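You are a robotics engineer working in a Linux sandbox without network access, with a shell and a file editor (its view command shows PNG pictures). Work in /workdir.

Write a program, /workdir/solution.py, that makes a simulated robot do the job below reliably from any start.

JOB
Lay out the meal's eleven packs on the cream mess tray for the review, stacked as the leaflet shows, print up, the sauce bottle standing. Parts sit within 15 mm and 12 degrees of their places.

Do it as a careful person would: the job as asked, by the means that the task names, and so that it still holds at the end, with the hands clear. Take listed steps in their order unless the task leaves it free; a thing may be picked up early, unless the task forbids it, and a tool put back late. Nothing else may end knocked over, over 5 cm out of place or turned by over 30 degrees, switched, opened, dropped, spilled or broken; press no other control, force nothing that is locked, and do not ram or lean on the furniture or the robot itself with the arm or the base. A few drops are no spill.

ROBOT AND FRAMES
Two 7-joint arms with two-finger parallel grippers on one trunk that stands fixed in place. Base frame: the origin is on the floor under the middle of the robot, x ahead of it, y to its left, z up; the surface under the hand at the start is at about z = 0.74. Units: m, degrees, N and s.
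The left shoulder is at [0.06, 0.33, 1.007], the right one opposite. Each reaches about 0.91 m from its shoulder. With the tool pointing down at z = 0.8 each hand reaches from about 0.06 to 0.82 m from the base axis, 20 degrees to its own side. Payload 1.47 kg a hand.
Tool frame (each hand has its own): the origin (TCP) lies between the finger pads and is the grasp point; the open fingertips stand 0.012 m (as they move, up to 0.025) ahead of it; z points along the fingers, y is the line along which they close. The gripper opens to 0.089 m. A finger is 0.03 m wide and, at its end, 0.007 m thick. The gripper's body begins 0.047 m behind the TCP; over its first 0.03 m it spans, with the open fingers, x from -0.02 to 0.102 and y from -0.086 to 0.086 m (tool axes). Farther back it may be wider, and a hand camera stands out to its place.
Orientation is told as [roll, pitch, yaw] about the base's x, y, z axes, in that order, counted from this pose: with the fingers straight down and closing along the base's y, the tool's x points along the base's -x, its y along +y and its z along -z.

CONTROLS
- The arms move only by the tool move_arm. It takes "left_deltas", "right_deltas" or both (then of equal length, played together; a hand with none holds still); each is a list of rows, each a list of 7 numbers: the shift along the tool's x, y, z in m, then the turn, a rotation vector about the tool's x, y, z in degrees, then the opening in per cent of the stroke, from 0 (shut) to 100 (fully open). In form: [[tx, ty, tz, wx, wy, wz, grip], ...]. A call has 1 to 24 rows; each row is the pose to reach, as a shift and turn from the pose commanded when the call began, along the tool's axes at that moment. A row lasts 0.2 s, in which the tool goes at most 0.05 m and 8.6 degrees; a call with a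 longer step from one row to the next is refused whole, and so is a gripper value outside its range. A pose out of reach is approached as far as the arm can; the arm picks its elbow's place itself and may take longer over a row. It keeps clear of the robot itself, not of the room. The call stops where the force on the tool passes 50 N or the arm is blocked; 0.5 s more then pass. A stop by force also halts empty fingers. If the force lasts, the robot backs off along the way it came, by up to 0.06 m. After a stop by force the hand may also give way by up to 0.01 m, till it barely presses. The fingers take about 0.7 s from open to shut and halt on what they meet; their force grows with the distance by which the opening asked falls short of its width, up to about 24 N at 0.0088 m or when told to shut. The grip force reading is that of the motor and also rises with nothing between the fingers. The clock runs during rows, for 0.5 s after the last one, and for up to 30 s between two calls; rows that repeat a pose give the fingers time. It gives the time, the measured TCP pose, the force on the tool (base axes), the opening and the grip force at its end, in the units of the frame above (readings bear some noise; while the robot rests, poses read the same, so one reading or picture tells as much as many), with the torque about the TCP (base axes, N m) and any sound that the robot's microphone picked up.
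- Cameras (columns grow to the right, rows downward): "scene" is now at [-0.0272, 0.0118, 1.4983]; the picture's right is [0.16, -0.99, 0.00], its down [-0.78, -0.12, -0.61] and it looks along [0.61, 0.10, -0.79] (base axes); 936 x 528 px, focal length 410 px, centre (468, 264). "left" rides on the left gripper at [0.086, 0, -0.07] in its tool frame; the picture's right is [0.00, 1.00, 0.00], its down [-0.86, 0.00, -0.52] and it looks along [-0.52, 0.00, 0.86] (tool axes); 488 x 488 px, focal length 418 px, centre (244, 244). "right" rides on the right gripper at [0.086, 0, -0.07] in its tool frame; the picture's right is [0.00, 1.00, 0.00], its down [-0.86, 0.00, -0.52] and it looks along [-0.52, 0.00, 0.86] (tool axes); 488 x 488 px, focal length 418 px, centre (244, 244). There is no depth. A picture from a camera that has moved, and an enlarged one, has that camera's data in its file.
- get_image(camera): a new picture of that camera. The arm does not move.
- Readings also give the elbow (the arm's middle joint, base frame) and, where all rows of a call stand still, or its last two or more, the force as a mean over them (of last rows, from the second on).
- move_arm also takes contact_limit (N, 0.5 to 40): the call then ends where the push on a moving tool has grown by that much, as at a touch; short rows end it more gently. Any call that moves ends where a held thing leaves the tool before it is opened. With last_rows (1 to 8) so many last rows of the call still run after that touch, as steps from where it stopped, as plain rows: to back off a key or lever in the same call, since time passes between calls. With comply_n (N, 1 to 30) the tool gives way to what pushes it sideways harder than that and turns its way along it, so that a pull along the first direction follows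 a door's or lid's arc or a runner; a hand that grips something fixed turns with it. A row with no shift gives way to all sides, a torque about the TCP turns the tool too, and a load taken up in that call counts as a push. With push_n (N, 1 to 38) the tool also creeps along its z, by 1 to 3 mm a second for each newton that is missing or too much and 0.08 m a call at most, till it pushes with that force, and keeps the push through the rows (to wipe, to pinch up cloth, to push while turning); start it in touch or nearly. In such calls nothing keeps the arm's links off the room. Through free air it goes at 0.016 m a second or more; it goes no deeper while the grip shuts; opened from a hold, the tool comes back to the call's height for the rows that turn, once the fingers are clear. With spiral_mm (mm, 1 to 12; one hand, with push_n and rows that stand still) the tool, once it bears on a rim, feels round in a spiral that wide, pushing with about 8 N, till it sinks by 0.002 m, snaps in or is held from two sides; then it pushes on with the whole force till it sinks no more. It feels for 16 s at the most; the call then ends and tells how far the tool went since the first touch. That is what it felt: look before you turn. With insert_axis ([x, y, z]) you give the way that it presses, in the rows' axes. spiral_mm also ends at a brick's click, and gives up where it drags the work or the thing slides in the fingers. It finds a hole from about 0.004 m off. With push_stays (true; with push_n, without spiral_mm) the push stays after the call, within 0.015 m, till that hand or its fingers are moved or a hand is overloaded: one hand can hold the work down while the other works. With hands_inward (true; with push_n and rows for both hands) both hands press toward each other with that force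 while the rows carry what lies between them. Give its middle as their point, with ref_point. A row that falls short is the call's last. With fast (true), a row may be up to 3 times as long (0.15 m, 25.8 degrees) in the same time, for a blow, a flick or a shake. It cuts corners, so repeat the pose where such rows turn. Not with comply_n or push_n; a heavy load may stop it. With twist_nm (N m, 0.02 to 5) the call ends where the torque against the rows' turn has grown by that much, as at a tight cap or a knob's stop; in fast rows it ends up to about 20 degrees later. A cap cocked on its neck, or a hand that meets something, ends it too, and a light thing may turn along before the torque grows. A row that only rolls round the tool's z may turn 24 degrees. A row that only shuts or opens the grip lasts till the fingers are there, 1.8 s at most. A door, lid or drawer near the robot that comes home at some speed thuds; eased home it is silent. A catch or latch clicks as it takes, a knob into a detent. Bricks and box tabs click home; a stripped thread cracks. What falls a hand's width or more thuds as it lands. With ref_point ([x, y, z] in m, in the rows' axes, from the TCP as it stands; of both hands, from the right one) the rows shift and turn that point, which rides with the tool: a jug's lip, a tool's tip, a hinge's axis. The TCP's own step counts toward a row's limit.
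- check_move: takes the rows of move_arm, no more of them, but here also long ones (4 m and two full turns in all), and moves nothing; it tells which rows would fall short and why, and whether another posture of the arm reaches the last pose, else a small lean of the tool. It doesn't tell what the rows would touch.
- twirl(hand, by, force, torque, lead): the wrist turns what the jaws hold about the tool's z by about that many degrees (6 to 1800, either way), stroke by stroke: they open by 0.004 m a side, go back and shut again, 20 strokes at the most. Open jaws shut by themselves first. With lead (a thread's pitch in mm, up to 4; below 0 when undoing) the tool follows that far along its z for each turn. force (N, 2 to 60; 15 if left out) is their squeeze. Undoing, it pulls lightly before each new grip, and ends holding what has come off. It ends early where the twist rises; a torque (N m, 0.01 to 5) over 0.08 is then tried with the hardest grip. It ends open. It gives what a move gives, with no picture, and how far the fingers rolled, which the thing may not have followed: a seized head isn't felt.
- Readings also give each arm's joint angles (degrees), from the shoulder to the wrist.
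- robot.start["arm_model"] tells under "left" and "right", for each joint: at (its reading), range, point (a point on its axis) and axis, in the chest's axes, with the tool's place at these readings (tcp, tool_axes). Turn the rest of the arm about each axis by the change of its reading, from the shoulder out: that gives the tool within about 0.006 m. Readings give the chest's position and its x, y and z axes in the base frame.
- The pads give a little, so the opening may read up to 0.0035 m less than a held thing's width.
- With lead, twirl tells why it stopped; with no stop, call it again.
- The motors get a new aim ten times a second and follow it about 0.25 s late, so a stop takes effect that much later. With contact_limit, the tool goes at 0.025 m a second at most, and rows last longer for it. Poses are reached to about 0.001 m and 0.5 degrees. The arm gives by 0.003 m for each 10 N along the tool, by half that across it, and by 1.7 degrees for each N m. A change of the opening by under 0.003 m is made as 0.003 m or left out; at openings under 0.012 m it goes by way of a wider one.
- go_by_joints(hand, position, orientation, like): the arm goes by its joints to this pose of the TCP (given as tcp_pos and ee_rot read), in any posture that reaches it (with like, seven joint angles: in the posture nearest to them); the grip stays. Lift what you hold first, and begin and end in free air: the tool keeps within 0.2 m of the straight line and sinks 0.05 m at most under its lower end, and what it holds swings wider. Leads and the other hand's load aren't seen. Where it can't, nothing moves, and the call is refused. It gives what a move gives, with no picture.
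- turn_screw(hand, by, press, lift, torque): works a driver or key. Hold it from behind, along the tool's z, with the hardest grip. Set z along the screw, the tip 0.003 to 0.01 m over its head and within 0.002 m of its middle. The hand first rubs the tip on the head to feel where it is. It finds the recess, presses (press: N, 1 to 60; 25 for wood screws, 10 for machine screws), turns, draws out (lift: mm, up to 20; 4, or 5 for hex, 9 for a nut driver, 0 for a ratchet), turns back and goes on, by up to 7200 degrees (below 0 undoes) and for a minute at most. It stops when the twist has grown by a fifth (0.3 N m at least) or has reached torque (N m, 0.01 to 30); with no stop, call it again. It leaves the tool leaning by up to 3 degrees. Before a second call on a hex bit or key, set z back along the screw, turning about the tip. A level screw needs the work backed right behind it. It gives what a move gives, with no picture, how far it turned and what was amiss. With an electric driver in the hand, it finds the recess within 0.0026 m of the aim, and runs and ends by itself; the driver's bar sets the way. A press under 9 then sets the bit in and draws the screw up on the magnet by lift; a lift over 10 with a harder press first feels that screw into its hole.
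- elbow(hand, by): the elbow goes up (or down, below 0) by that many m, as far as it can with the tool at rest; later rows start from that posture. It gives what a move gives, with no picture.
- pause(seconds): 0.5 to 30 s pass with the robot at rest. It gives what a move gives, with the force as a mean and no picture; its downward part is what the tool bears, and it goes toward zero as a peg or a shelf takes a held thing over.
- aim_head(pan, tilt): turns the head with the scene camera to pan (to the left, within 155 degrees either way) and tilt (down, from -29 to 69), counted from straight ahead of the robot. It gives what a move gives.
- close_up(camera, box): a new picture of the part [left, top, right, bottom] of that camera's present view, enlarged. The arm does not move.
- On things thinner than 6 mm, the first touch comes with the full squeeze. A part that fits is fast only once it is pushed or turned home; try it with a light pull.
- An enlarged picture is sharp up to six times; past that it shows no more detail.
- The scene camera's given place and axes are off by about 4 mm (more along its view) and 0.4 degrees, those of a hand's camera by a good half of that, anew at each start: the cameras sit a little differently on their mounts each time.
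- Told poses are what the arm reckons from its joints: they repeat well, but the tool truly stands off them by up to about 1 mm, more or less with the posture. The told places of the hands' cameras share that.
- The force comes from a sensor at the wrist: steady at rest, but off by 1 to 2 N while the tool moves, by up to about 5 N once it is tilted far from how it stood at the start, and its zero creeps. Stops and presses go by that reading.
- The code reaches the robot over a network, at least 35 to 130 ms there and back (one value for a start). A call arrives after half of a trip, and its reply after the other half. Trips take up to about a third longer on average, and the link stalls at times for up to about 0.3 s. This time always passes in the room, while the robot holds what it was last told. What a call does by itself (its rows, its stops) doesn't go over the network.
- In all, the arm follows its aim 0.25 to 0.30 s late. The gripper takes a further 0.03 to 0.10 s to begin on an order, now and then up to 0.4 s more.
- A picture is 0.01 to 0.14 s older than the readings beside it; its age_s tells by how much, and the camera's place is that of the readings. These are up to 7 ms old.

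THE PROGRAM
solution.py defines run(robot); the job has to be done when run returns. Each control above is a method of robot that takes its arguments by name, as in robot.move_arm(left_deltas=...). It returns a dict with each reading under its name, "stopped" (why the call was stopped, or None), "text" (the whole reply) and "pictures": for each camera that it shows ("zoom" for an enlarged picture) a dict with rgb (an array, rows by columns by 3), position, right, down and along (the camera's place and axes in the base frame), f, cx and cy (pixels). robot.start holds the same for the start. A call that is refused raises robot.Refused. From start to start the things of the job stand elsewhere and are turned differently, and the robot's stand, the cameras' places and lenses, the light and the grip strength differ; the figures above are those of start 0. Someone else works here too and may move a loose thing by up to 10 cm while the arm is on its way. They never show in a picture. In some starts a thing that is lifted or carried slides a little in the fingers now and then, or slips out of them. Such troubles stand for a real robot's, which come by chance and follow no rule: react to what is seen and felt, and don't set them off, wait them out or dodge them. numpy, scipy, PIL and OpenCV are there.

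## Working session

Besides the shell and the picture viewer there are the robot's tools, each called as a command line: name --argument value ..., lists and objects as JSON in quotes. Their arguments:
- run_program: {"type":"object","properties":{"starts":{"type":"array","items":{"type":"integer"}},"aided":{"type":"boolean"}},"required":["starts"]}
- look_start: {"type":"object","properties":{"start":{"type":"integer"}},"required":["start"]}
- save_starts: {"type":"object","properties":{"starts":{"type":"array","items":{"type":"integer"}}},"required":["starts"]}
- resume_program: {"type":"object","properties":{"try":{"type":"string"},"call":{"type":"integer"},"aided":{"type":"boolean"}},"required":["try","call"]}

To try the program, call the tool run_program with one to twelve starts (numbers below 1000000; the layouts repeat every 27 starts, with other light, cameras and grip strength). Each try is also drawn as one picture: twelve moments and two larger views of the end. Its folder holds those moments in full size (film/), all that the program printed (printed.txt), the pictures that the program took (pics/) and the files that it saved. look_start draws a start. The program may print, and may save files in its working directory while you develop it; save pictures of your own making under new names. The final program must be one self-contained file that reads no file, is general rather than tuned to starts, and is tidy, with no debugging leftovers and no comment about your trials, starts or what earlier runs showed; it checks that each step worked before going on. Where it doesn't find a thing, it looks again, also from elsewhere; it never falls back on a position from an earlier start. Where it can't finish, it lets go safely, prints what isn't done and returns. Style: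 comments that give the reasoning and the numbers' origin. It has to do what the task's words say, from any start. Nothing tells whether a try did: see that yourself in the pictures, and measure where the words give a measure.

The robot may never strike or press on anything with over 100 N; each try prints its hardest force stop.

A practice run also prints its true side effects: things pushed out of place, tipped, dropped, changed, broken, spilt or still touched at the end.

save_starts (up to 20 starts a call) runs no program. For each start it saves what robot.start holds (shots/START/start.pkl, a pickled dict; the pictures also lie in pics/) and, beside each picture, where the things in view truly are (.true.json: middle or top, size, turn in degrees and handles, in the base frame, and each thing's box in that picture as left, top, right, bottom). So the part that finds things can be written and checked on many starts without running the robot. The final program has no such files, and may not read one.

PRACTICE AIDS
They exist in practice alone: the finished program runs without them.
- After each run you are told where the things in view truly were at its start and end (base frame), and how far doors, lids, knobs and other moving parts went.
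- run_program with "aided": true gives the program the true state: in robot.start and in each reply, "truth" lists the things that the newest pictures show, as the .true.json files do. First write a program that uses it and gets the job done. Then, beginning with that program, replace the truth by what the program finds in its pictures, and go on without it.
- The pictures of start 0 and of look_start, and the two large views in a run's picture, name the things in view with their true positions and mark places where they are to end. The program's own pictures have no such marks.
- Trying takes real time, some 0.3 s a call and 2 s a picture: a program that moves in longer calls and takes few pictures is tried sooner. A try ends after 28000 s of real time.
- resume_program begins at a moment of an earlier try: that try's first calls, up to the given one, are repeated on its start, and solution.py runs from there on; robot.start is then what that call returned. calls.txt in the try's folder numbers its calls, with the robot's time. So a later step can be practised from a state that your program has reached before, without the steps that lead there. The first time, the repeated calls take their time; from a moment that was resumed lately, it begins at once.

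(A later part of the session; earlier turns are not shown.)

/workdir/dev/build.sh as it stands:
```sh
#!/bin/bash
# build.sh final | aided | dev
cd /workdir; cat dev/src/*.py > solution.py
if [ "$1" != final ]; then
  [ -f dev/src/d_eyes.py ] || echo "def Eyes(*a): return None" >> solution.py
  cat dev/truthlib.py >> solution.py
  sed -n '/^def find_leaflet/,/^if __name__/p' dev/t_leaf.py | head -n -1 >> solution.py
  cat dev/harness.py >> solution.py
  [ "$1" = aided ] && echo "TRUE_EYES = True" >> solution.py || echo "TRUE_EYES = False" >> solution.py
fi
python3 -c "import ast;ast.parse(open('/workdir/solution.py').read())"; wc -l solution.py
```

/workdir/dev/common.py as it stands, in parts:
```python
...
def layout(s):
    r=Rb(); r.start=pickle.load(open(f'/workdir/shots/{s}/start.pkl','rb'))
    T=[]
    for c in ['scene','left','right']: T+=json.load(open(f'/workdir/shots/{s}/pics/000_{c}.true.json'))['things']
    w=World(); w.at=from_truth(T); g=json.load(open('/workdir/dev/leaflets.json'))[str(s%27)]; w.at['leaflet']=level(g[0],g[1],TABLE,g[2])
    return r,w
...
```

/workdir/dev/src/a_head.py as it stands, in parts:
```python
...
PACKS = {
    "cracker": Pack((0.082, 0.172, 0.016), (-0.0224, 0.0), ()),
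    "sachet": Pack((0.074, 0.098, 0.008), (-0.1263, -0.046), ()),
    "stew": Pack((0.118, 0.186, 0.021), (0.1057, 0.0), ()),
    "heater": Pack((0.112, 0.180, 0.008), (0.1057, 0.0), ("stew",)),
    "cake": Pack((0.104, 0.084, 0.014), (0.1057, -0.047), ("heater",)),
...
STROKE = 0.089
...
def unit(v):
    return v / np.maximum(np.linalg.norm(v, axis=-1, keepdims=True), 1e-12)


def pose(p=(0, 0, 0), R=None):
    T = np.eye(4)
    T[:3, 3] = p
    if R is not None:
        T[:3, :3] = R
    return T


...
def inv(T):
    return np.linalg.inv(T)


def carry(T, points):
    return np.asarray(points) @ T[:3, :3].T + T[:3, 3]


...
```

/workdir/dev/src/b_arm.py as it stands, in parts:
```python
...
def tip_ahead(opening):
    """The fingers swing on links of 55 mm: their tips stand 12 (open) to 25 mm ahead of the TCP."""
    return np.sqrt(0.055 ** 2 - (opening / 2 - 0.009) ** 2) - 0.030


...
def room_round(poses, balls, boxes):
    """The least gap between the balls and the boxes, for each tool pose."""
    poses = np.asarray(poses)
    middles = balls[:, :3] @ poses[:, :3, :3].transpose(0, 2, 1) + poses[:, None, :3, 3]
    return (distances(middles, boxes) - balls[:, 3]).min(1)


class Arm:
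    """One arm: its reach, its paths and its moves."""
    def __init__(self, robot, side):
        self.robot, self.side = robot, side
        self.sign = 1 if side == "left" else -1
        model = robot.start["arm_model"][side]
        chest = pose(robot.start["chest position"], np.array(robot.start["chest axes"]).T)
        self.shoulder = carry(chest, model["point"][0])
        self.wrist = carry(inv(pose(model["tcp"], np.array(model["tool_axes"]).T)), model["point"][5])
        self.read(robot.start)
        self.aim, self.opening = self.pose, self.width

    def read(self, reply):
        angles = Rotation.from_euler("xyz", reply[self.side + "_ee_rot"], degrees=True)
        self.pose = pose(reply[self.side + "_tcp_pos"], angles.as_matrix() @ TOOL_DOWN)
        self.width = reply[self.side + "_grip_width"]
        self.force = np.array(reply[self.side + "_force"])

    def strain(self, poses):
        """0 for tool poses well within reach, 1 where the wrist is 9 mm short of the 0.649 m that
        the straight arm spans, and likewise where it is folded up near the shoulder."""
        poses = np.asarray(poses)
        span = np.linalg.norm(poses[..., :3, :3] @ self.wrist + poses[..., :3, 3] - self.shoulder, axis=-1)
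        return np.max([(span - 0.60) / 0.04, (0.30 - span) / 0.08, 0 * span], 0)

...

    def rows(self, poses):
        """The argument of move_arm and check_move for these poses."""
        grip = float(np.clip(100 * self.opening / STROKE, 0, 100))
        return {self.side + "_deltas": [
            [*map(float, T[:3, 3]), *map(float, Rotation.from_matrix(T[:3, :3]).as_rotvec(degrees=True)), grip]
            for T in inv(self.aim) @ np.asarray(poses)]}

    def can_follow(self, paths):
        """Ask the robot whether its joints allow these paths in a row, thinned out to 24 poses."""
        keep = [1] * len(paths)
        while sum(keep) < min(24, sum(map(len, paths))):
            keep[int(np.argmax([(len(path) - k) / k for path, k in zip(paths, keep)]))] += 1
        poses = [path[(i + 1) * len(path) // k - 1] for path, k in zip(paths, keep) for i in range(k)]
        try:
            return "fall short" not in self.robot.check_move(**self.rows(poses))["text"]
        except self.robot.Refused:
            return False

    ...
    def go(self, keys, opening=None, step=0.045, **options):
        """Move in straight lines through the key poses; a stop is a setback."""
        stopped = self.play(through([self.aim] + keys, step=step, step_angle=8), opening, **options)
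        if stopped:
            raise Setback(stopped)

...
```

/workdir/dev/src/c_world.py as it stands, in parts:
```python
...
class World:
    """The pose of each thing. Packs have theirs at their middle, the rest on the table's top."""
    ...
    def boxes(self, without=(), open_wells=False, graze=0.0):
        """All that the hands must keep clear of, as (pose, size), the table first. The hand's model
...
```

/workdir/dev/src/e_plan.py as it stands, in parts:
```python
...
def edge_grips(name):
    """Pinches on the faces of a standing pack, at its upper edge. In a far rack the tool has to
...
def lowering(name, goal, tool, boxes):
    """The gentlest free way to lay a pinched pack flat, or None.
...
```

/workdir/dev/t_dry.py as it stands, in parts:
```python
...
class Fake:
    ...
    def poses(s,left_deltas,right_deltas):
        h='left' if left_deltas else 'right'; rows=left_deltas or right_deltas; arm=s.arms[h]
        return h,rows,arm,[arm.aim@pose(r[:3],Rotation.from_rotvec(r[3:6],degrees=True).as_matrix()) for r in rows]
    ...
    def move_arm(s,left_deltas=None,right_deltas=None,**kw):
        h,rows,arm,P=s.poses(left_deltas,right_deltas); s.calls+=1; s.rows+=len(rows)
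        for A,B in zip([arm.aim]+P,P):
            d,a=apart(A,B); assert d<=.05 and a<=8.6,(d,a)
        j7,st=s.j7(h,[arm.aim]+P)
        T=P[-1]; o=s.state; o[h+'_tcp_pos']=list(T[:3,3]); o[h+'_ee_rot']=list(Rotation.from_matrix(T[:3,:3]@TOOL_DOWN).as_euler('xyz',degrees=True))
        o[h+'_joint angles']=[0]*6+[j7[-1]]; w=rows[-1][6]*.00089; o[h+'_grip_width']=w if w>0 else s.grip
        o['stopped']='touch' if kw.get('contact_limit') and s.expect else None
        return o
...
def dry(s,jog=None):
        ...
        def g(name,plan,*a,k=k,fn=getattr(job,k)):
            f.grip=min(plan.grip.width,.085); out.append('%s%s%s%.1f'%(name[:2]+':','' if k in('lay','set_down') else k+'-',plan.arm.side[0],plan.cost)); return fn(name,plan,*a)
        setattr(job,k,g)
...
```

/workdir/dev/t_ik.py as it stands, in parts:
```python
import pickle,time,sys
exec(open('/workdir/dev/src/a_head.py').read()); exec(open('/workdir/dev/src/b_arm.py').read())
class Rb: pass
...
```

```bash
cd /workdir; python3 - <<'E'
exec(open('/workdir/dev/common.py').read())
for s in (0,4):
  r,w=layout(s)
  for h in ('left','right'):
    a=Arm(r,h); m=r.start['arm_model'][h]; print(a.shoulder,a.wrist)
print(np.c_[m['at'],m['point'],m['axis']]); print(m['tcp'],m['tool_axes'])
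E
```

```text
[0.06  0.33  1.007] [ 0.075  0.012 -0.247]
[ 0.06  -0.33   1.007] [ 0.06  -0.046 -0.247]
[0.06  0.33  1.007] [ 0.073  0.021 -0.247]
[ 0.06  -0.33   1.007] [ 0.058 -0.05  -0.247]
[[  83.46     0.06    -0.33     0.       0.       0.       1.   ]
 [ -26.65     0.06    -0.33     0.      -0.994    0.114    0.   ]
 [ -48.79     0.045   -0.461    0.262   -0.051   -0.446    0.894]
 [ 116.59     0.088   -0.434    0.277   -0.578    0.743    0.337]
 [ -19.97     0.37    -0.227    0.303    0.751    0.646   -0.136]
 [  82.2      0.37    -0.227    0.303   -0.652    0.758   -0.001]
 [-139.22     0.427   -0.177    0.206    0.001   -0.001   -1.   ]]
[0.4276, -0.1773, 0.0563] [[-1.0, 0.0014, -0.0005], [0.0014, 1.0, -0.0008], [0.0005, -0.0008, -1.0]]
```

```bash
cd /workdir; python3 - <<'E'
s=open('dev/src/b_arm.py').read()
s=s.replace('''        self.wrist = carry(inv(pose(model["tcp"], np.array(model["tool_axes"]).T)), model["point"][5])
''','''        wrist = carry(inv(pose(model["tcp"], np.array(model["tool_axes"]).T)), model["point"][5])
        self.wrist_back, self.wrist_aside = -wrist[2], np.hypot(*wrist[:2])
''')
s=s.replace('''    def strain(self, poses):''','''    def wrists(self, poses):
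        """Where the forearm ends: behind the TCP and off the tool's axis, toward the shoulder."""
        along = np.asarray(poses)[..., :3, 2]
        behind = np.asarray(poses)[..., :3, 3] - self.wrist_back * along
        return behind + self.wrist_aside * unit(np.cross(along, np.cross(self.shoulder - behind, along)))

    def strain(self, poses):''')
s=s.replace('''        poses = np.asarray(poses)
        span = np.linalg.norm(poses[..., :3, :3] @ self.wrist + poses[..., :3, 3] - self.shoulder, axis=-1)
        return np.max([(span - 0.60) / 0.04, (0.30 - span) / 0.08, 0 * span], 0)''','''        span = np.linalg.norm(self.wrists(poses) - self.shoulder, axis=-1)
        return np.max([(span - 0.60) / 0.04, (0.22 - span) / 0.06, 0 * span], 0)''')
s=s.replace('''        poses = np.asarray(poses)
        wrists = poses[:, :3, :3] @ self.wrist + poses[:, :3, 3]
''','''        wrists = self.wrists(poses)
''')
open('dev/src/b_arm.py','w').write(s)
s=open('dev/t_dry.py').read()
s=s.replace("f.grip=min(","f.expect=None; f.grip=min(").replace("o['stopped']='touch' if kw.get('contact_limit') and s.expect else None","o['stopped']='touch' if kw.get('contact_limit')==3.0 and s.k=='slide' else None").replace("f.expect=None;","f.k=k;")
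open('dev/t_dry.py','w').write(s)
E
export OMP_NUM_THREADS=1 OPENBLAS_NUM_THREADS=1; (python3 dev/t_dry.py $(seq 0 2 26) > dev/v/p0.txt 2>&1 &  python3 dev/t_dry.py $(seq 1 2 26) > dev/v/p1.txt 2>&1; wait); cat dev/v/p0.txt dev/v/p1.txt | sed -E 's/ [a-z]{2}:[lr][012]\.[0-9]/./g' | cut -c1-200
```

```text
0....... ma:l4.0... 131 33 10s
2.......... bo:l3.9 143 32 9s
4........... 135 34 9s
6........ mi:l5.0... 139 30 15s
8........ mi:l8.5... 146 34 9s
10.......... bo:l7.0 126 26 8s
12........ mi:l4.8.. 134 32 11s
14......... ja:l6.3.. 146 44 10s
16........... 134 28 8s
18....... ma:l3.4... 130 29 9s
20........... 141 38 8s
22........... 125 25 7s
24......... ja:l4.6. 132 27 7s
26........... 125 26 7s
1........... 127 26 8s
3........... 127 26 7s
5....... ma:l7.3.... 153 40 10s
7........... 143 40 10s
9.. st:r3.5 he:r3.0....... 127 28 15s
11........... 143 38 9s
13........... 131 32 11s
15........... 139 43 11s
17........ mi:l3.2. bo:l3.9 127 28 9s
19....... ma:l4.1... 131 31 9s
21........... 127 28 7s
23........... 125 25 7s
25........ mi:l3.1.. 126 26 7s
```

```bash
cd /workdir; dev/build.sh aided
```

```text
910 solution.py
```

run_program --starts '[1,9]' --aided true

```text
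start 1: the program ran to its end; ended at 0 s after 2 calls; force stops 0; side effects: none; picture: runs/013_start1/film.png
truly, at the start (base frame, m): mess tray middle [0.486, -0.044, 0.749], turned 162.0 degrees; stew carton middle [0.644, -0.408, 0.809], turned -84.0 degrees; heater sleeve middle [0.639, -0.361, 0.806], turned -84.0 degrees; raisin pouch middle [0.686, -0.261, 0.802], turned -84.0 degrees; cake pouch middle [0.57, -0.274, 0.802], turned -84.0 degrees; sundries pack middle [0.634, -0.314, 0.798], turned -84.0 degrees; cracker pouch middle [0.637, 0.283, 0.791], turned -109.0 degrees; jam pouch middle [0.639, 0.42, 0.748], turned -85.0 degrees; mint roll middle [0.411, 0.219, 0.749], turned -25.0 degrees; orange drink sachet middle [0.621, 0.238, 0.787], turned -109.0 degrees; match box middle [0.778, 0.466, 0.748], turned 52.0 degrees; mini sauce bottle middle [0.793, 0.253, 0.772], turned 106.0 degrees; pouch rack middle [0.636, -0.338, 0.764], turned -83.0 degrees; pouch rack middle [0.629, 0.26, 0.764], turned -109.0 degrees
truly, at the end (base frame, m): mess tray middle [0.486, -0.044, 0.749], turned 162.0 degrees; stew carton middle [0.644, -0.408, 0.809], turned -84.0 degrees; heater sleeve middle [0.639, -0.361, 0.806], turned -84.0 degrees; raisin pouch middle [0.686, -0.261, 0.802], turned -84.0 degrees; cake pouch middle [0.57, -0.274, 0.802], turned -84.0 degrees; sundries pack middle [0.634, -0.314, 0.798], turned -84.0 degrees; cracker pouch middle [0.637, 0.283, 0.791], turned -109.0 degrees; jam pouch middle [0.639, 0.42, 0.748], turned -85.0 degrees; mint roll middle [0.411, 0.219, 0.749], turned -25.0 degrees; orange drink sachet middle [0.621, 0.238, 0.787], turned -109.0 degrees; match box middle [0.778, 0.466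, 0.748], turned 52.0 degrees; mini sauce bottle middle [0.793, 0.253, 0.772], turned 106.0 degrees; pouch rack middle [0.636, -0.338, 0.764], turned -83.0 degrees; pouch rack middle [0.629, 0.26, 0.764], turned -109.0 degrees
Traceback (most recent call last):
  File "solution.py", line 871, in run
    try: job.run()
         ~~~~~~~^^
  File "solution.py", line 771, in run
    self.stand_back()
    ~~~~~~~~~~~~~~~^^
  File "solution.py", line 627, in stand_back
    arm.travel(home, self.world.boxes(open_wells=True))
    ~~~~~~~~~~^^^^^^^^^^^^^^^^^^^^^^^^^^^^^^^^^^^^^^^^^
  File "solution.py", line 306, in travel
    raise Setback("no free path")
<run_path>.Setback: no free path

start 9: the program ran to its end; ended at 0 s after 2 calls; force stops 0; side effects: none; picture: runs/013_start9/film.png
truly, at the start (base frame, m): mess tray middle [0.618, 0.035, 0.749], turned -90.0 degrees; stew carton middle [0.632, -0.37, 0.809], turned -63.0 degrees; heater sleeve middle [0.61, -0.328, 0.806], turned -63.0 degrees; raisin pouch middle [0.618, -0.218, 0.802], turned -63.0 degrees; cake pouch middle [0.515, -0.271, 0.802], turned -63.0 degrees; sundries pack middle [0.589, -0.286, 0.798], turned -63.0 degrees; cracker pouch middle [0.495, 0.347, 0.791], turned -85.0 degrees; jam pouch middle [0.614, 0.447, 0.748], turned 7.0 degrees; mint roll middle [0.41, 0.2, 0.749], turned 85.0 degrees; orange drink sachet middle [0.499, 0.3, 0.787], turned -85.0 degrees; match box middle [0.722, 0.429, 0.748], turned -40.0 degrees; mini sauce bottle middle [0.67, 0.315, 0.772], turned 94.0 degrees; pouch rack middle [0.497, 0.323, 0.764], turned -85.0 degrees; pouch rack middle [0.599, -0.307, 0.764], turned -63.0 degrees
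truly, at the end (base frame, m): mess tray middle [0.618, 0.035, 0.749], turned -90.0 degrees; stew carton middle [0.632, -0.37, 0.809], turned -63.0 degrees; heater sleeve middle [0.61, -0.328, 0.806], turned -63.0 degrees; raisin pouch middle [0.618, -0.218, 0.802], turned -63.0 degrees; cake pouch middle [0.515, -0.271, 0.802], turned -63.0 degrees; sundries pack middle [0.589, -0.286, 0.798], turned -63.0 degrees; cracker pouch middle [0.495, 0.347, 0.791], turned -85.0 degrees; jam pouch middle [0.614, 0.447, 0.748], turned 7.0 degrees; mint roll middle [0.41, 0.2, 0.749], turned 85.0 degrees; orange drink sachet middle [0.499, 0.3, 0.787], turned -85.0 degrees; match box middle [0.722, 0.429, 0.748], turned -40.0 degrees; mini sauce bottle middle [0.67, 0.315, 0.772], turned 94.0 degrees; pouch rack middle [0.497, 0.323, 0.764], turned -85.0 degrees; pouch rack middle [0.599, -0.307, 0.764], turned -63.0 degrees
Traceback (most recent call last):
  File "solution.py", line 871, in run
    try: job.run()
         ~~~~~~~^^
  File "solution.py", line 771, in run
    self.stand_back()
    ~~~~~~~~~~~~~~~^^
  File "solution.py", line 627, in stand_back
    arm.travel(home, self.world.boxes(open_wells=True))
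    ~~~~~~~~~~^^^^^^^^^^^^^^^^^^^^^^^^^^^^^^^^^^^^^^^^^
  File "solution.py", line 306, in travel
    raise Setback("no free path")
<run_path>.Setback: no free path
```

```bash
cd /workdir; cat runs/013_start1/log.txt runs/013_start1/calls.txt | cut -c1-300
```

```text
1 t0   check left hand would fall short: row 12, 13, 14, 15, 16, 17, 18, 19, 20, 21, 22, 23, 24 (row 12: the arm would meet the robot's body; short by 0.013 m and 6.0 degree
2 t0   check left hand would fall short: row 22, 23, 24 (row 22: the arm would meet the robot's body; short by 0.004 m and 136.0 degrees; another posture of the arm reaches 
1 0.1 s check_move
2 0.2 s check_move
```

```bash
cd /workdir; python3 - <<'E'
s=open('dev/src/b_arm.py').read()
a=s.index('    def rows(self'); b=s.index('    def can_follow')
s=s[:a]+'''    def rows(self, poses):
        """The argument of move_arm and check_move for these poses; turns run on past 180 degrees."""
        steps = inv(self.aim) @ np.asarray(poses)
        turns = Rotation.from_matrix(steps[:, :3, :3]).as_quat()
        turns *= np.cumprod(np.where((turns * np.r_[[(0, 0, 0, 1)], turns[:-1]]).sum(1) < 0, -1, 1))[:, None]
        turns = unit(turns[:, :3]) * np.degrees(2 * np.arccos(np.clip(turns[:, 3:], -1, 1)))
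        grip = np.full(len(steps), np.clip(100 * self.opening / STROKE, 0, 100))
        return {self.side + "_deltas": np.c_[steps[:, :3, 3], turns, grip].tolist()}

'''+s[b:]
s=s.replace("step=step, step_angle=8)","step=step, step_angle=7.2)")
open('dev/src/b_arm.py','w').write(s)
E
python3 dev/t_dry.py 1; dev/build.sh aided
```

```text
1 cr:l0.1 sa:l0.1 st:r0.0 he:r0.0 ca:r0.0 ra:r0.0 su:r0.0 ma:l1.0 mi:l0.3 ja:l0.8 bo:l0.7 127 26 10s
912 solution.py
```

run_program --starts '[1]' --aided true

```text
start 1: the program ran to its end; ended at 393 s after 227 calls; force stops 0; side effects: show sauce is still touched; picture: runs/014_start1/film.png
truly, at the start (base frame, m): mess tray middle [0.486, -0.044, 0.749], turned 162.0 degrees; stew carton middle [0.644, -0.408, 0.809], turned -84.0 degrees; heater sleeve middle [0.639, -0.361, 0.806], turned -84.0 degrees; raisin pouch middle [0.686, -0.261, 0.802], turned -84.0 degrees; cake pouch middle [0.57, -0.274, 0.802], turned -84.0 degrees; sundries pack middle [0.634, -0.314, 0.798], turned -84.0 degrees; cracker pouch middle [0.637, 0.283, 0.791], turned -109.0 degrees; jam pouch middle [0.639, 0.42, 0.748], turned -85.0 degrees; mint roll middle [0.411, 0.219, 0.749], turned -25.0 degrees; orange drink sachet middle [0.621, 0.238, 0.787], turned -109.0 degrees; match box middle [0.778, 0.466, 0.748], turned 52.0 degrees; mini sauce bottle middle [0.793, 0.253, 0.772], turned 106.0 degrees; pouch rack middle [0.636, -0.338, 0.764], turned -83.0 degrees; pouch rack middle [0.629, 0.26, 0.764], turned -109.0 degrees
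truly, at the end (base frame, m): mess tray middle [0.486, -0.044, 0.749], turned 162.0 degrees; stew carton middle [0.387, -0.012, 0.753], turned -18.0 degrees; heater sleeve middle [0.39, -0.013, 0.768], turned -18.0 degrees; raisin pouch middle [0.369, -0.055, 0.779], turned -18.0 degrees; cake pouch middle [0.397, 0.034, 0.779], turned -18.0 degrees; sundries pack middle [0.388, -0.014, 0.792], turned -18.0 degrees; cracker pouch middle [0.512, -0.051, 0.751], turned -18.0 degrees; jam pouch middle [0.498, -0.076, 0.767], turned 162.0 degrees; mint roll middle [0.522, -0.004, 0.768], turned -18.0 degrees; orange drink sachet middle [0.618, -0.037, 0.747], turned -18.0 degrees; match box middle [0.62, -0.039, 0.759], turned -18.0 degrees; mini sauce bottle middle [0.585, -0.11, 0.903], turned 74.0 degrees; pouch rack middle [0.636, -0.338, 0.764], turned -83.0 degrees; layout leaflet middle [0.879, -0.022, 0.873], turned -89.0 degrees; pouch rack middle [0.629, 0.26, 0.764], turned -109.0 degrees
jam: the grip missed
bottle: the arm fell short
line 674, in fetch
    arm.go(path, step=step)
    ~~~~~~^^^^^^^^^^^^^^^^^
  File "solution.py", line 293, in go
    raise Setback(stopped)
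<run_path>.Setback: the arm fell short

During handling of the above exception, another exception occurred:

Traceback (most recent call last):
  File "solution.py", line 873, in run
    try: job.run()
         ~~~~~~~^^
  File "solution.py", line 776, in run
    if not self.place(name):
           ~~~~~~~~~~^^^^^^
  File "solution.py", line 767, in place
    plan.arm.go([moved(plan.arm.aim, Z * 0.03)])
    ~~~~~~~~~~~^^^^^^^^^^^^^^^^^^^^^^^^^^^^^^^^^
  File "solution.py", line 293, in go
    raise Setback(stopped)
<run_path>.Setback: the arm fell short

cra:lay sac:lay ste:lay hea:lay cak:lay (33 -2 0/1) cak:sli rai:lay (32 1 0/0) rai:sli sun:lay mat:set min:set jam:set ! (84 -574 -19/65) jam:set bot:set !
```

```bash
cd /workdir; grep -n -E "lay |set_down|slide|RESULT|check|SETBACK|HELD|heard" runs/014_start1/log.txt | cut -d: -f2- | cut -c1-190 | grep -v HELD | head -60; ls -la --time-style=full-iso runs/014_start1/pics | awk '{print $7,$9}' | sed -n '4,6p;$p'
```

```text
1 t0   check left hand would fall short: row 12, 13, 14, 15, 16, 17, 18, 19, 20, 21, 22, 23, 24 (row 12: the arm would meet the robot's body; short by 0.013 m and 6.0 degree
5 t7.6   check right hand would fall short: row 11, 12, 13, 14, 15, 16, 17, 18, 19, 20, 21, 22, 23, 24 (row 11: the arm would meet the robot's body; short by 0.012 m and 5.0 d
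13 t16.1 lay cracker left cost 0.1 grip 0.0 width 0.016
30 t50.5 RESULT cracker(-4 -1 0/0)
31 t50.5 lay sachet left cost 0.1 grip 0.0 width 0.008
47 t81.0 RESULT sachet(3 -1 0/0)
48 t81.0 lay stew right cost 0.0 grip 0.0 width 0.021
65 t112.5 RESULT stew(-2 0 -0/0)
66 t112.5 lay heater right cost 0.0 grip 0.0 width 0.008
82 t142.4 RESULT heater(-3 1 0/1)
83 t142.4 lay cake right cost 0.0 grip 0.0 width 0.014
99 t173.1 RESULT cake(33 -2 0/1)
100 t173.1 slide cake left cost 0.0 grip 0.0 width 0.044
110 t192.9 RESULT cake(3 0 0/0)
111 t192.9 lay raisins right cost 0.0 grip 0.0 width 0.014
127 t222.5 RESULT raisins(32 1 0/0)
128 t222.5 slide raisins right cost 0.0 grip 0.0 width 0.044
138 t241.6 RESULT raisins(2 -0 0/0)
139 t241.6 lay sundries right cost 0.0 grip 0.0 width 0.012
155 t271.4 RESULT sundries(-3 2 0/0)
156 t271.4 set_down matches left cost 1.0 grip 0.9 width 0.036
172 t300.1 RESULT matches(0 -0 0/0)
173 t300.1 set_down mints left cost 0.3 grip 0.3 width 0.018
189 t326.3 RESULT mints(1 -0 0/0)
190 t326.3 set_down jam left cost 0.8 grip 0.8 width 0.050
196 t339.6 SETBACK the grip missed
201 t343.7 RESULT jam(84 -574 -19/65)
202 t343.7 set_down jam left cost 0.8 grip 0.8 width 0.050
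218 t373.4 RESULT jam(1 -1 0/0)
219 t373.4 set_down bottle left cost 0.7 grip 0.7 width 0.023
226 t392.1 SETBACK the arm fell short
00:00:00.000000000 000_left.json
00:00:00.000000000 000_left.png
00:00:00.000000000 000_right.json
00:00:00.000000000 256_left.png
```

```bash
cd /workdir; awk '$1>=84 && $1<=108' runs/014_start1/log.txt | cut -c1-175; echo; awk '$1>=176' runs/014_start1/log.txt | cut -c1-175 | grep -v "check"
```

```text
84 t146.5   move r 11  -> [0.5696, -0.2758, 0.9365] [0.0, -0.2, -173.2] F[0.0, -0.1, -0.2] w0.0367 j [5, 61, -4]  
86 t151.0   move r 5 {'contact_limit': 4} -> [0.569, -0.2756, 0.8661] [0.0, -0.2, -173.2] F[0.2, -0.4, -0.6] w0.0367 j [9, 50, -7]  
87 t152.4   move r 4 {'contact_limit': 3.0} -> [0.5689, -0.2754, 0.851] [0.0, -0.3, -173.2] F[0.1, -0.2, -0.5] w0.0367 j [10, 48, -8]  
88 t153.8   move r 2  -> [0.5691, -0.2754, 0.8512] [0.0, -0.3, -173.2] F[0.1, -0.1, -0.1] w0.0119 j [10, 48, -8]  
89 t155.4   move r 5  -> [0.5694, -0.2753, 0.9003] [0.0, -0.3, -173.2] F[-0.1, -0.2, -1.3] w0.0119 j [7, 55, -6]  
90 t159.5   move r 17  -> [0.4255, 0.0242, 0.8888] [-45.1, 0.1, -108.3] F[0.1, -0.4, -1.6] w0.0119 j [32, 93, -51]  
91 t159.5 HELD cake [ 0.9 -1.6  0.6] tilt -1
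92 t160.6   move r 2  -> [0.4252, 0.0244, 0.8689] [-45.2, 0.0, -108.3] F[-0.2, 0.4, -1.0] w0.0119 j [32, 91, -52]  
93 t162.8   move r 8 {'contact_limit': 2.0} -> [0.4247, 0.0245, 0.8455] [-45.1, 0.0, -108.3] F[0.0, -0.3, -1.3] w0.0119 j [32, 88, -54] stopped in row 8 (right hand): the forc
94 t164.0   move r 2  -> [0.4247, 0.0244, 0.8456] [-45.1, 0.0, -108.3] F[0.2, -0.2, -0.8] w0.0401 j [32, 88, -54]  
95 t168.1   move r 17  -> [0.4672, 0.012, 0.8883] [-45.1, 0.0, -107.8] F[-0.1, -0.3, -0.7] w0.0401 j [30, 98, -51]  
97 t173.1   move r 21  -> [0.3223, -0.5607, 1.0402] [-0.2, 0.1, 160.1] F[0.0, 0.2, -0.9] w0.0401 j [-15, 78, -7]  
99 t173.1 RESULT cake(33 -2 0/1)
100 t173.1 slide cake left cost 0.0 grip 0.0 width 0.044
101 t178.0   move l 15  -> [0.3697, 0.0447, 0.8965] [0.2, 0.4, 131.2] F[0.3, -0.2, -0.1] w0.0439 j [-70, 96, 44]  
103 t181.7   move l 5 {'contact_limit': 4} -> [0.3704, 0.0445, 0.8266] [0.2, 0.4, 131.2] F[0.1, -0.2, 0.1] w0.0439 j [-79, 90, 45]  
104 t184.6   move l 12 {'contact_limit': 3.0} -> [0.3706, 0.0446, 0.8096] [0.1, 0.4, 131.2] F[-0.2, 0.0, 1.0] w0.0439 j [-81, 88, 45] stopped in row 12 (left hand): the force 
105 t187.4   move l 11 {'push_n': 4} -> [0.3999, 0.0328, 0.8085] [0.2, 0.0, 132.3] F[-0.9, 0.3, 4.3] w0.0445 j [-81, 88, 43]  
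106 t189.2   move l 6  -> [0.4002, 0.0339, 0.8927] [0.4, 0.0, 132.3] F[-0.1, -0.2, -0.3] w0.0439 j [-71, 95, 41]  
108 t192.9   move l 15  -> [0.3193, 0.5602, 1.037] [0.1, 0.1, -160.0] F[0.3, 0.0, 0.0] w0.0439 j [-62, 129, 42]  

176 t308.1   move l 5 {'contact_limit': 4} -> [0.4117, 0.2202, 0.783] [-0.1, -0.1, 155.1] F[-0.1, -0.2, 0.0] w0.0384 j [-89, 97, 46]  
177 t309.5   move l 4 {'contact_limit': 3.0} -> [0.4117, 0.2204, 0.7682] [-0.1, -0.1, 155.1] F[0.0, -0.2, 0.3] w0.0384 j [-91, 96, 46]  
178 t310.9   move l 2  -> [0.4117, 0.2204, 0.7683] [-0.1, -0.1, 155.1] F[-0.1, -0.2, 0.6] w0.018 j [-91, 96, 46]  
179 t312.3   move l 3  -> [0.4117, 0.2202, 0.7978] [-0.1, -0.1, 155.1] F[0.3, -0.5, -0.1] w0.018 j [-87, 98, 46]  
180 t314.5   move l 8  -> [0.5219, -0.0044, 0.8721] [-0.1, 0.2, 162.0] F[0.1, -0.4, -0.3] w0.018 j [-83, 100, 58]  
181 t314.5 HELD mints [ 0.2 -0.6 -0.6] tilt -0
182 t316.0   move l 4  -> [0.5222, -0.0039, 0.8016] [0.0, 0.2, 162.0] F[-0.1, -0.4, 0.0] w0.018 j [-88, 94, 59]  
183 t318.4   move l 11 {'contact_limit': 1.5} -> [0.522, -0.0037, 0.7876] [0.0, 0.2, 162.0] F[-0.1, -0.4, 0.4] w0.018 j [-89, 93, 59] stopped in row 9 (left hand): the force o
184 t319.6   move l 2  -> [0.523, -0.0037, 0.7876] [0.0, 0.2, 162.0] F[-0.1, -0.3, 0.0] w0.0289 j [-89, 93, 59]  
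185 t322.2   move l 6  -> [0.5228, -0.0042, 0.8717] [0.0, 0.2, 162.0] F[0.0, -0.2, 0.0] w0.0289 j [-82, 99, 58]  
187 t326.3   move l 17  -> [0.3223, 0.5594, 1.0422] [-0.1, 0.1, -160.2] F[0.0, -0.3, 0.0] w0.0289 j [-64, 135, 46]  
189 t326.3 RESULT mints(1 -0 0/0)
190 t326.3 set_down jam left cost 0.8 grip 0.8 width 0.050
191 t330.4   move l 11  -> [0.6405, 0.4201, 0.8518] [0.0, -0.2, -175.1] F[-0.2, -0.3, 0.0] w0.07 j [-96, 109, 35]  
193 t334.9   move l 5 {'contact_limit': 4} -> [0.6414, 0.4194, 0.781] [-0.1, -0.2, -175.1] F[-0.2, -0.3, 0.0] w0.07 j [-98, 101, 35]  
194 t336.4   move l 4 {'contact_limit': 3.0} -> [0.6402, 0.4197, 0.7661] [-0.1, -0.2, -175.1] F[0.1, -0.4, 0.1] w0.07 j [-99, 100, 35]  
195 t338.0   move l 2  -> [0.6403, 0.4196, 0.7663] [-0.1, -0.2, -175.1] F[0.2, -0.3, 0.2] w0.0 j [-99, 100, 35]  
196 t339.6   move l 2  -> [0.6403, 0.4196, 0.7662] [-0.1, -0.2, -175.1] F[0.1, -0.4, 0.2] w0.0704 j [-99, 100, 35]  
196 t339.6 SETBACK the grip missed
197 t340.6   move l 1  -> [0.6407, 0.419, 0.7967] [0.0, -0.2, -175.1] F[-0.1, -0.4, 0.0] w0.0704 j [-96, 102, 35]  
199 t343.7   move l 12  -> [0.3222, 0.5587, 1.0425] [-0.3, 0.0, -160.2] F[0.1, -0.5, -0.2] w0.0704 j [-62, 131, 44]  
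201 t343.7 RESULT jam(84 -574 -19/65)
202 t343.7 set_down jam left cost 0.8 grip 0.8 width 0.050
203 t347.6   move l 10  -> [0.5981, 0.4943, 0.852] [-0.2, 0.1, -173.3] F[0.0, -0.5, 0.1] w0.0704 j [-93, 108, 32]  
205 t351.2   move l 5 {'contact_limit': 4} -> [0.5973, 0.4952, 0.7818] [-0.2, 0.0, -173.3] F[-0.1, -0.2, 0.2] w0.0704 j [-96, 100, 31]  
206 t352.7   move l 4 {'contact_limit': 3.0} -> [0.5976, 0.4953, 0.7668] [-0.2, 0.1, -173.3] F[0.1, -0.3, 0.1] w0.0704 j [-97, 99, 31]  
207 t354.6   move l 2  -> [0.5975, 0.4949, 0.7674] [-0.2, 0.1, -173.3] F[-0.1, -0.5, 0.1] w0.0456 j [-97, 99, 31]  
208 t355.9   move l 3  -> [0.5968, 0.4952, 0.797] [-0.2, 0.1, -173.3] F[-0.2, -0.6, -0.5] w0.0456 j [-94, 100, 32]  
209 t360.8   move l 21  -> [0.4988, -0.0774, 0.8688] [0.2, -0.2, 71.8] F[0.2, -0.6, -0.4] w0.0456 j [-86, 102, -28]  
210 t360.8 HELD jam [ 0.2 -1.3 -2.7] tilt -0
211 t362.5   move l 4  -> [0.498, -0.0766, 0.7985] [0.2, -0.2, 71.8] F[0.0, -0.4, -0.2] w0.0456 j [-90, 96, -27]  
212 t364.7   move l 11 {'contact_limit': 1.5} -> [0.4981, -0.077, 0.7866] [0.2, -0.2, 71.9] F[0.0, -0.3, 0.2] w0.0456 j [-91, 95, -27] stopped in row 8 (left hand): the force 
213 t365.9   move l 2  -> [0.4981, -0.0771, 0.7867] [0.2, -0.2, 71.9] F[0.1, -0.3, 0.0] w0.0612 j [-91, 95, -27]  
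214 t367.9   move l 6  -> [0.4981, -0.0777, 0.8718] [0.2, -0.2, 71.9] F[0.0, -0.4, -0.1] w0.0612 j [-85, 102, -28]  
216 t373.4   move l 20  -> [0.3214, 0.5594, 1.0392] [0.1, 0.1, -160.1] F[-0.1, -0.3, 0.0] w0.0612 j [-62, 130, 43]  
218 t373.4 RESULT jam(1 -1 0/0)
219 t373.4 set_down bottle left cost 0.7 grip 0.7 width 0.023
220 t379.3   move l 16  -> [0.7765, 0.2531, 0.8623] [-0.2, 15.0, -179.1] F[0.3, -0.9, 0.4] w0.0432 j [-101, 88, 37]  
222 t383.8   move l 5 {'contact_limit': 4} -> [0.7949, 0.2523, 0.7943] [-0.2, 15.0, -179.1] F[0.4, -0.5, 0.2] w0.0432 j [-105, 82, 35]  
223 t386.0   move l 4 {'contact_limit': 3.0} -> [0.7941, 0.2521, 0.7796] [-0.2, 15.0, -179.2] F[0.5, -0.6, 0.6] w0.0432 j [-106, 81, 35]  
224 t387.2   move l 2  -> [0.7942, 0.2523, 0.7804] [-0.2, 15.0, -179.2] F[0.4, -0.8, 0.7] w0.0228 j [-105, 81, 35]  
225 t388.5   move l 3  -> [0.7942, 0.252, 0.8107] [-0.2, 15.0, -179.1] F[0.3, -0.9, 0.0] w0.0228 j [-104, 84, 35]  
226 t392.1   move l 15  -> [0.583, -0.113, 0.8999] [0.2, 15.0, 148.8] F[-0.1, -0.8, -0.1] w0.0228 j [-84, 82, 43]  
226 t392.1 SETBACK the arm fell short
227 t392.9   move l 1  -> [0.5859, -0.1104, 0.9103] [0.3, 15.0, 148.9] F[-0.1, -0.6, 0.3] w0.0228 j [-81, 80, 42]  
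```

```bash
cd /workdir; ls runs/014_start1/film; tail -5 runs/014_start1/calls.txt; ls runs/014_start1/pics | tr '\n' ' ' | cut -c1-400; python3 - <<'E'
import cv2,glob,numpy as np
F=sorted(glob.glob('runs/014_start1/film/*.png')); print(cv2.imread(F[0]).shape)
cv2.imwrite('dev/v/m.png',np.hstack([cv2.resize(cv2.imread(f),None,fx=.7,fy=.7) for f in (F[1],F[-3],F[-1])]))
E
```

```text
00_0s.png
01_16s.png
02_42s.png
03_68s.png
04_90s.png
05_120s.png
06_146s.png
07_185s.png
08_222s.png
09_262s.png
10_330s.png
11_393s.png
223 386.0 s move_arm
224 387.2 s move_arm
225 388.5 s move_arm
226 392.1 s move_arm
227 392.9 s move_arm
000_left.json 000_left.png 000_right.json 000_right.png 000_scene.json 000_scene.png 012_scene.json 012_scene.png 013_zoom.json 013_zoom.png 014_zoom.json 014_zoom.png 018_left.json 018_left.png 027_zoom.json 027_zoom.png 036_zoom.json 036_zoom.png 037_zoom.json 037_zoom.png 040_left.json 040_left.png 048_zoom.json 048_zoom.png 056_zoom.json 056_zoom.png 057_zoom.json 057_zoom.png 061_right.json 0
(400, 640, 3)
```

View /workdir/dev/v/m.png

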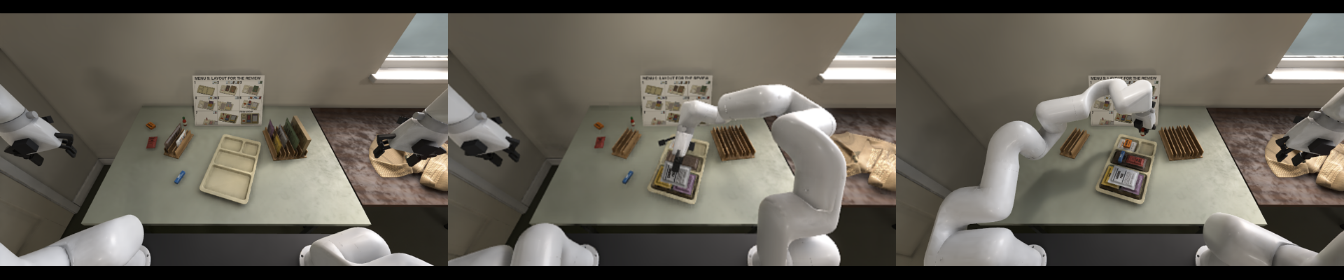

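```bash
cd /workdir
grep -E "##|=====|touch at" runs/008_start0/printed.txt | sed -n '22,56p' | cut -c1-130; grep -B1 "contact_limit': 2.0" runs/014_start1/log.txt | grep -v "^--" | awk '{print $1,$(NF>14?10:9),$0}' | cut -c1-130 | sed -E 's/.*-> (\[[^]]*\]).*(F\[[^]]*\]).*/\1 \2/' | paste - -
```

```text
===== heater sleeve
  ## held heater sleeve err -17.7 0.8 z 0.818 [0.775, 0.861] yaw -1.0 tilt 46
   touch at -0.7 mm
  ## touch heater sleeve err -18.7 0.9 z 0.806 [0.763, 0.848] yaw 0.0 tilt 45
  ## open heater sleeve err -16.7 0.6 z 0.801 [0.763, 0.839] yaw 0.0 tilt 39
  ## low heater sleeve err -3.6 0.8 z 0.773 [0.763, 0.782] yaw 0.0 tilt 6
  ## end heater sleeve err -2.6 0.7 z 0.768 [0.764, 0.772] yaw 0.0 tilt 0
===== cake pouch
  ## held cake pouch err -19.1 8.6 z 0.824 [0.782, 0.867] yaw 0.0 tilt 46
   touch at -2.3 mm
  ## touch cake pouch err -20.1 8.7 z 0.811 [0.769, 0.853] yaw 0.0 tilt 45
  ## open cake pouch err -20.1 8.7 z 0.805 [0.769, 0.842] yaw 0.0 tilt 36
  ## low cake pouch err -42.5 6.8 z 0.779 [0.772, 0.786] yaw 2.0 tilt 0
  ## end cake pouch err -42.5 6.8 z 0.779 [0.772, 0.786] yaw 2.0 tilt 0
===== raisin pouch
  ## held raisin pouch err 164.6 -84.0 z 0.802 [0.75, 0.854] yaw 1.0 tilt 90
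   touch at -6.0 mm
  ## touch raisin pouch err 164.6 -84.0 z 0.802 [0.75, 0.854] yaw 1.0 tilt 90
  ## open raisin pouch err 164.6 -84.0 z 0.802 [0.75, 0.854] yaw 1.0 tilt 90
  ## low raisin pouch err 164.6 -84.0 z 0.802 [0.75, 0.854] yaw 1.0 tilt 90
  ## end raisin pouch err 164.6 -84.0 z 0.802 [0.75, 0.854] yaw 1.0 tilt 90
===== sundries pack
  ## held sundries pack err -18.0 5.9 z 0.836 [0.797, 0.875] yaw 0.0 tilt 46
   touch at -1.6 mm
  ## touch sundries pack err -18.0 5.9 z 0.822 [0.784, 0.861] yaw 0.0 tilt 45
  ## open sundries pack err -15.6 8.5 z 0.816 [0.77, 0.862] yaw -1.0 tilt 42
  ## low sundries pack err -10.3 17.9 z 0.787 [0.77, 0.805] yaw -3.0 tilt 11
  ## end sundries pack err -10.3 17.9 z 0.787 [0.77, 0.805] yaw -3.0 tilt 11
[0.4873, -0.0439, 0.8248] F[0.8, -0.6, 0.4]	[0.4873, -0.0443, 0.8016] F[0.8, -0.7, 1.6]
[0.598, -0.0324, 0.8166] F[0.8, -0.5, 0.6]	[0.5983, -0.0322, 0.7948] F[0.9, -0.5, 1.7]
[0.4099, -0.0195, 0.8508] F[-0.1, -0.3, -2.3]	[0.4099, -0.0191, 0.832] F[0.2, -0.1, -2.5]
[0.4145, -0.0209, 0.864] F[0.0, -0.3, -0.8]	[0.4147, -0.0204, 0.8433] F[0.0, -0.3, -0.5]
[0.4252, 0.0244, 0.8689] F[-0.2, 0.4, -1.0]	[0.4247, 0.0245, 0.8455] F[0.0, -0.3, -1.3]
[0.3971, -0.0643, 0.8698] F[0.0, -0.2, -1.0]	[0.3964, -0.064, 0.8475] F[-0.1, -0.5, -1.1]
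[0.4107, -0.0194, 0.8762] F[-0.1, 0.0, -1.2]	[0.4105, -0.0194, 0.8524] F[-0.2, -0.1, -0.1]
```

```bash
cd /workdir; python3 - <<'E'
exec(open('/workdir/dev/common.py').read())
for n in ('cake','cracker','sachet','sundries'):
    g=list(edge_grips(n))[0]; goal=pose((.5,0,.78)); way=lowering(n,goal,g.tool,World().boxes())
    L,_,t=PACKS[n].size
    def tip(T):
        P=carry(inv(goal)@T,[(0,s*way.opening/2,tip_ahead(way.opening)) for s in (1,-1)]); p=P[P[:,2].argmin()]; return ((p+(L/2,0,t/2))*1e3).round()[[0,2]]
    print(n,[tuple(map(int,tip(T))) for T in [way.touch]+way.down+way.out[:2]])
E
```

```text
cake [(28, 45), (31, 43), (26, 38), (22, 32), (18, 26), (14, 20), (11, 14), (8, 7), (3, 9), (-1, 10)]
cracker [(22, 30), (26, 31), (23, 27), (19, 24), (16, 20), (13, 16), (10, 11), (8, 7), (3, 9), (-2, 10)]
sachet [(20, 24), (24, 26), (21, 24), (18, 21), (16, 17), (13, 14), (11, 10), (8, 7), (4, 9), (-1, 10)]
sundries [(26, 40), (29, 39), (25, 34), (21, 29), (17, 24), (14, 18), (11, 13), (8, 7), (3, 9), (-1, 10)]
```

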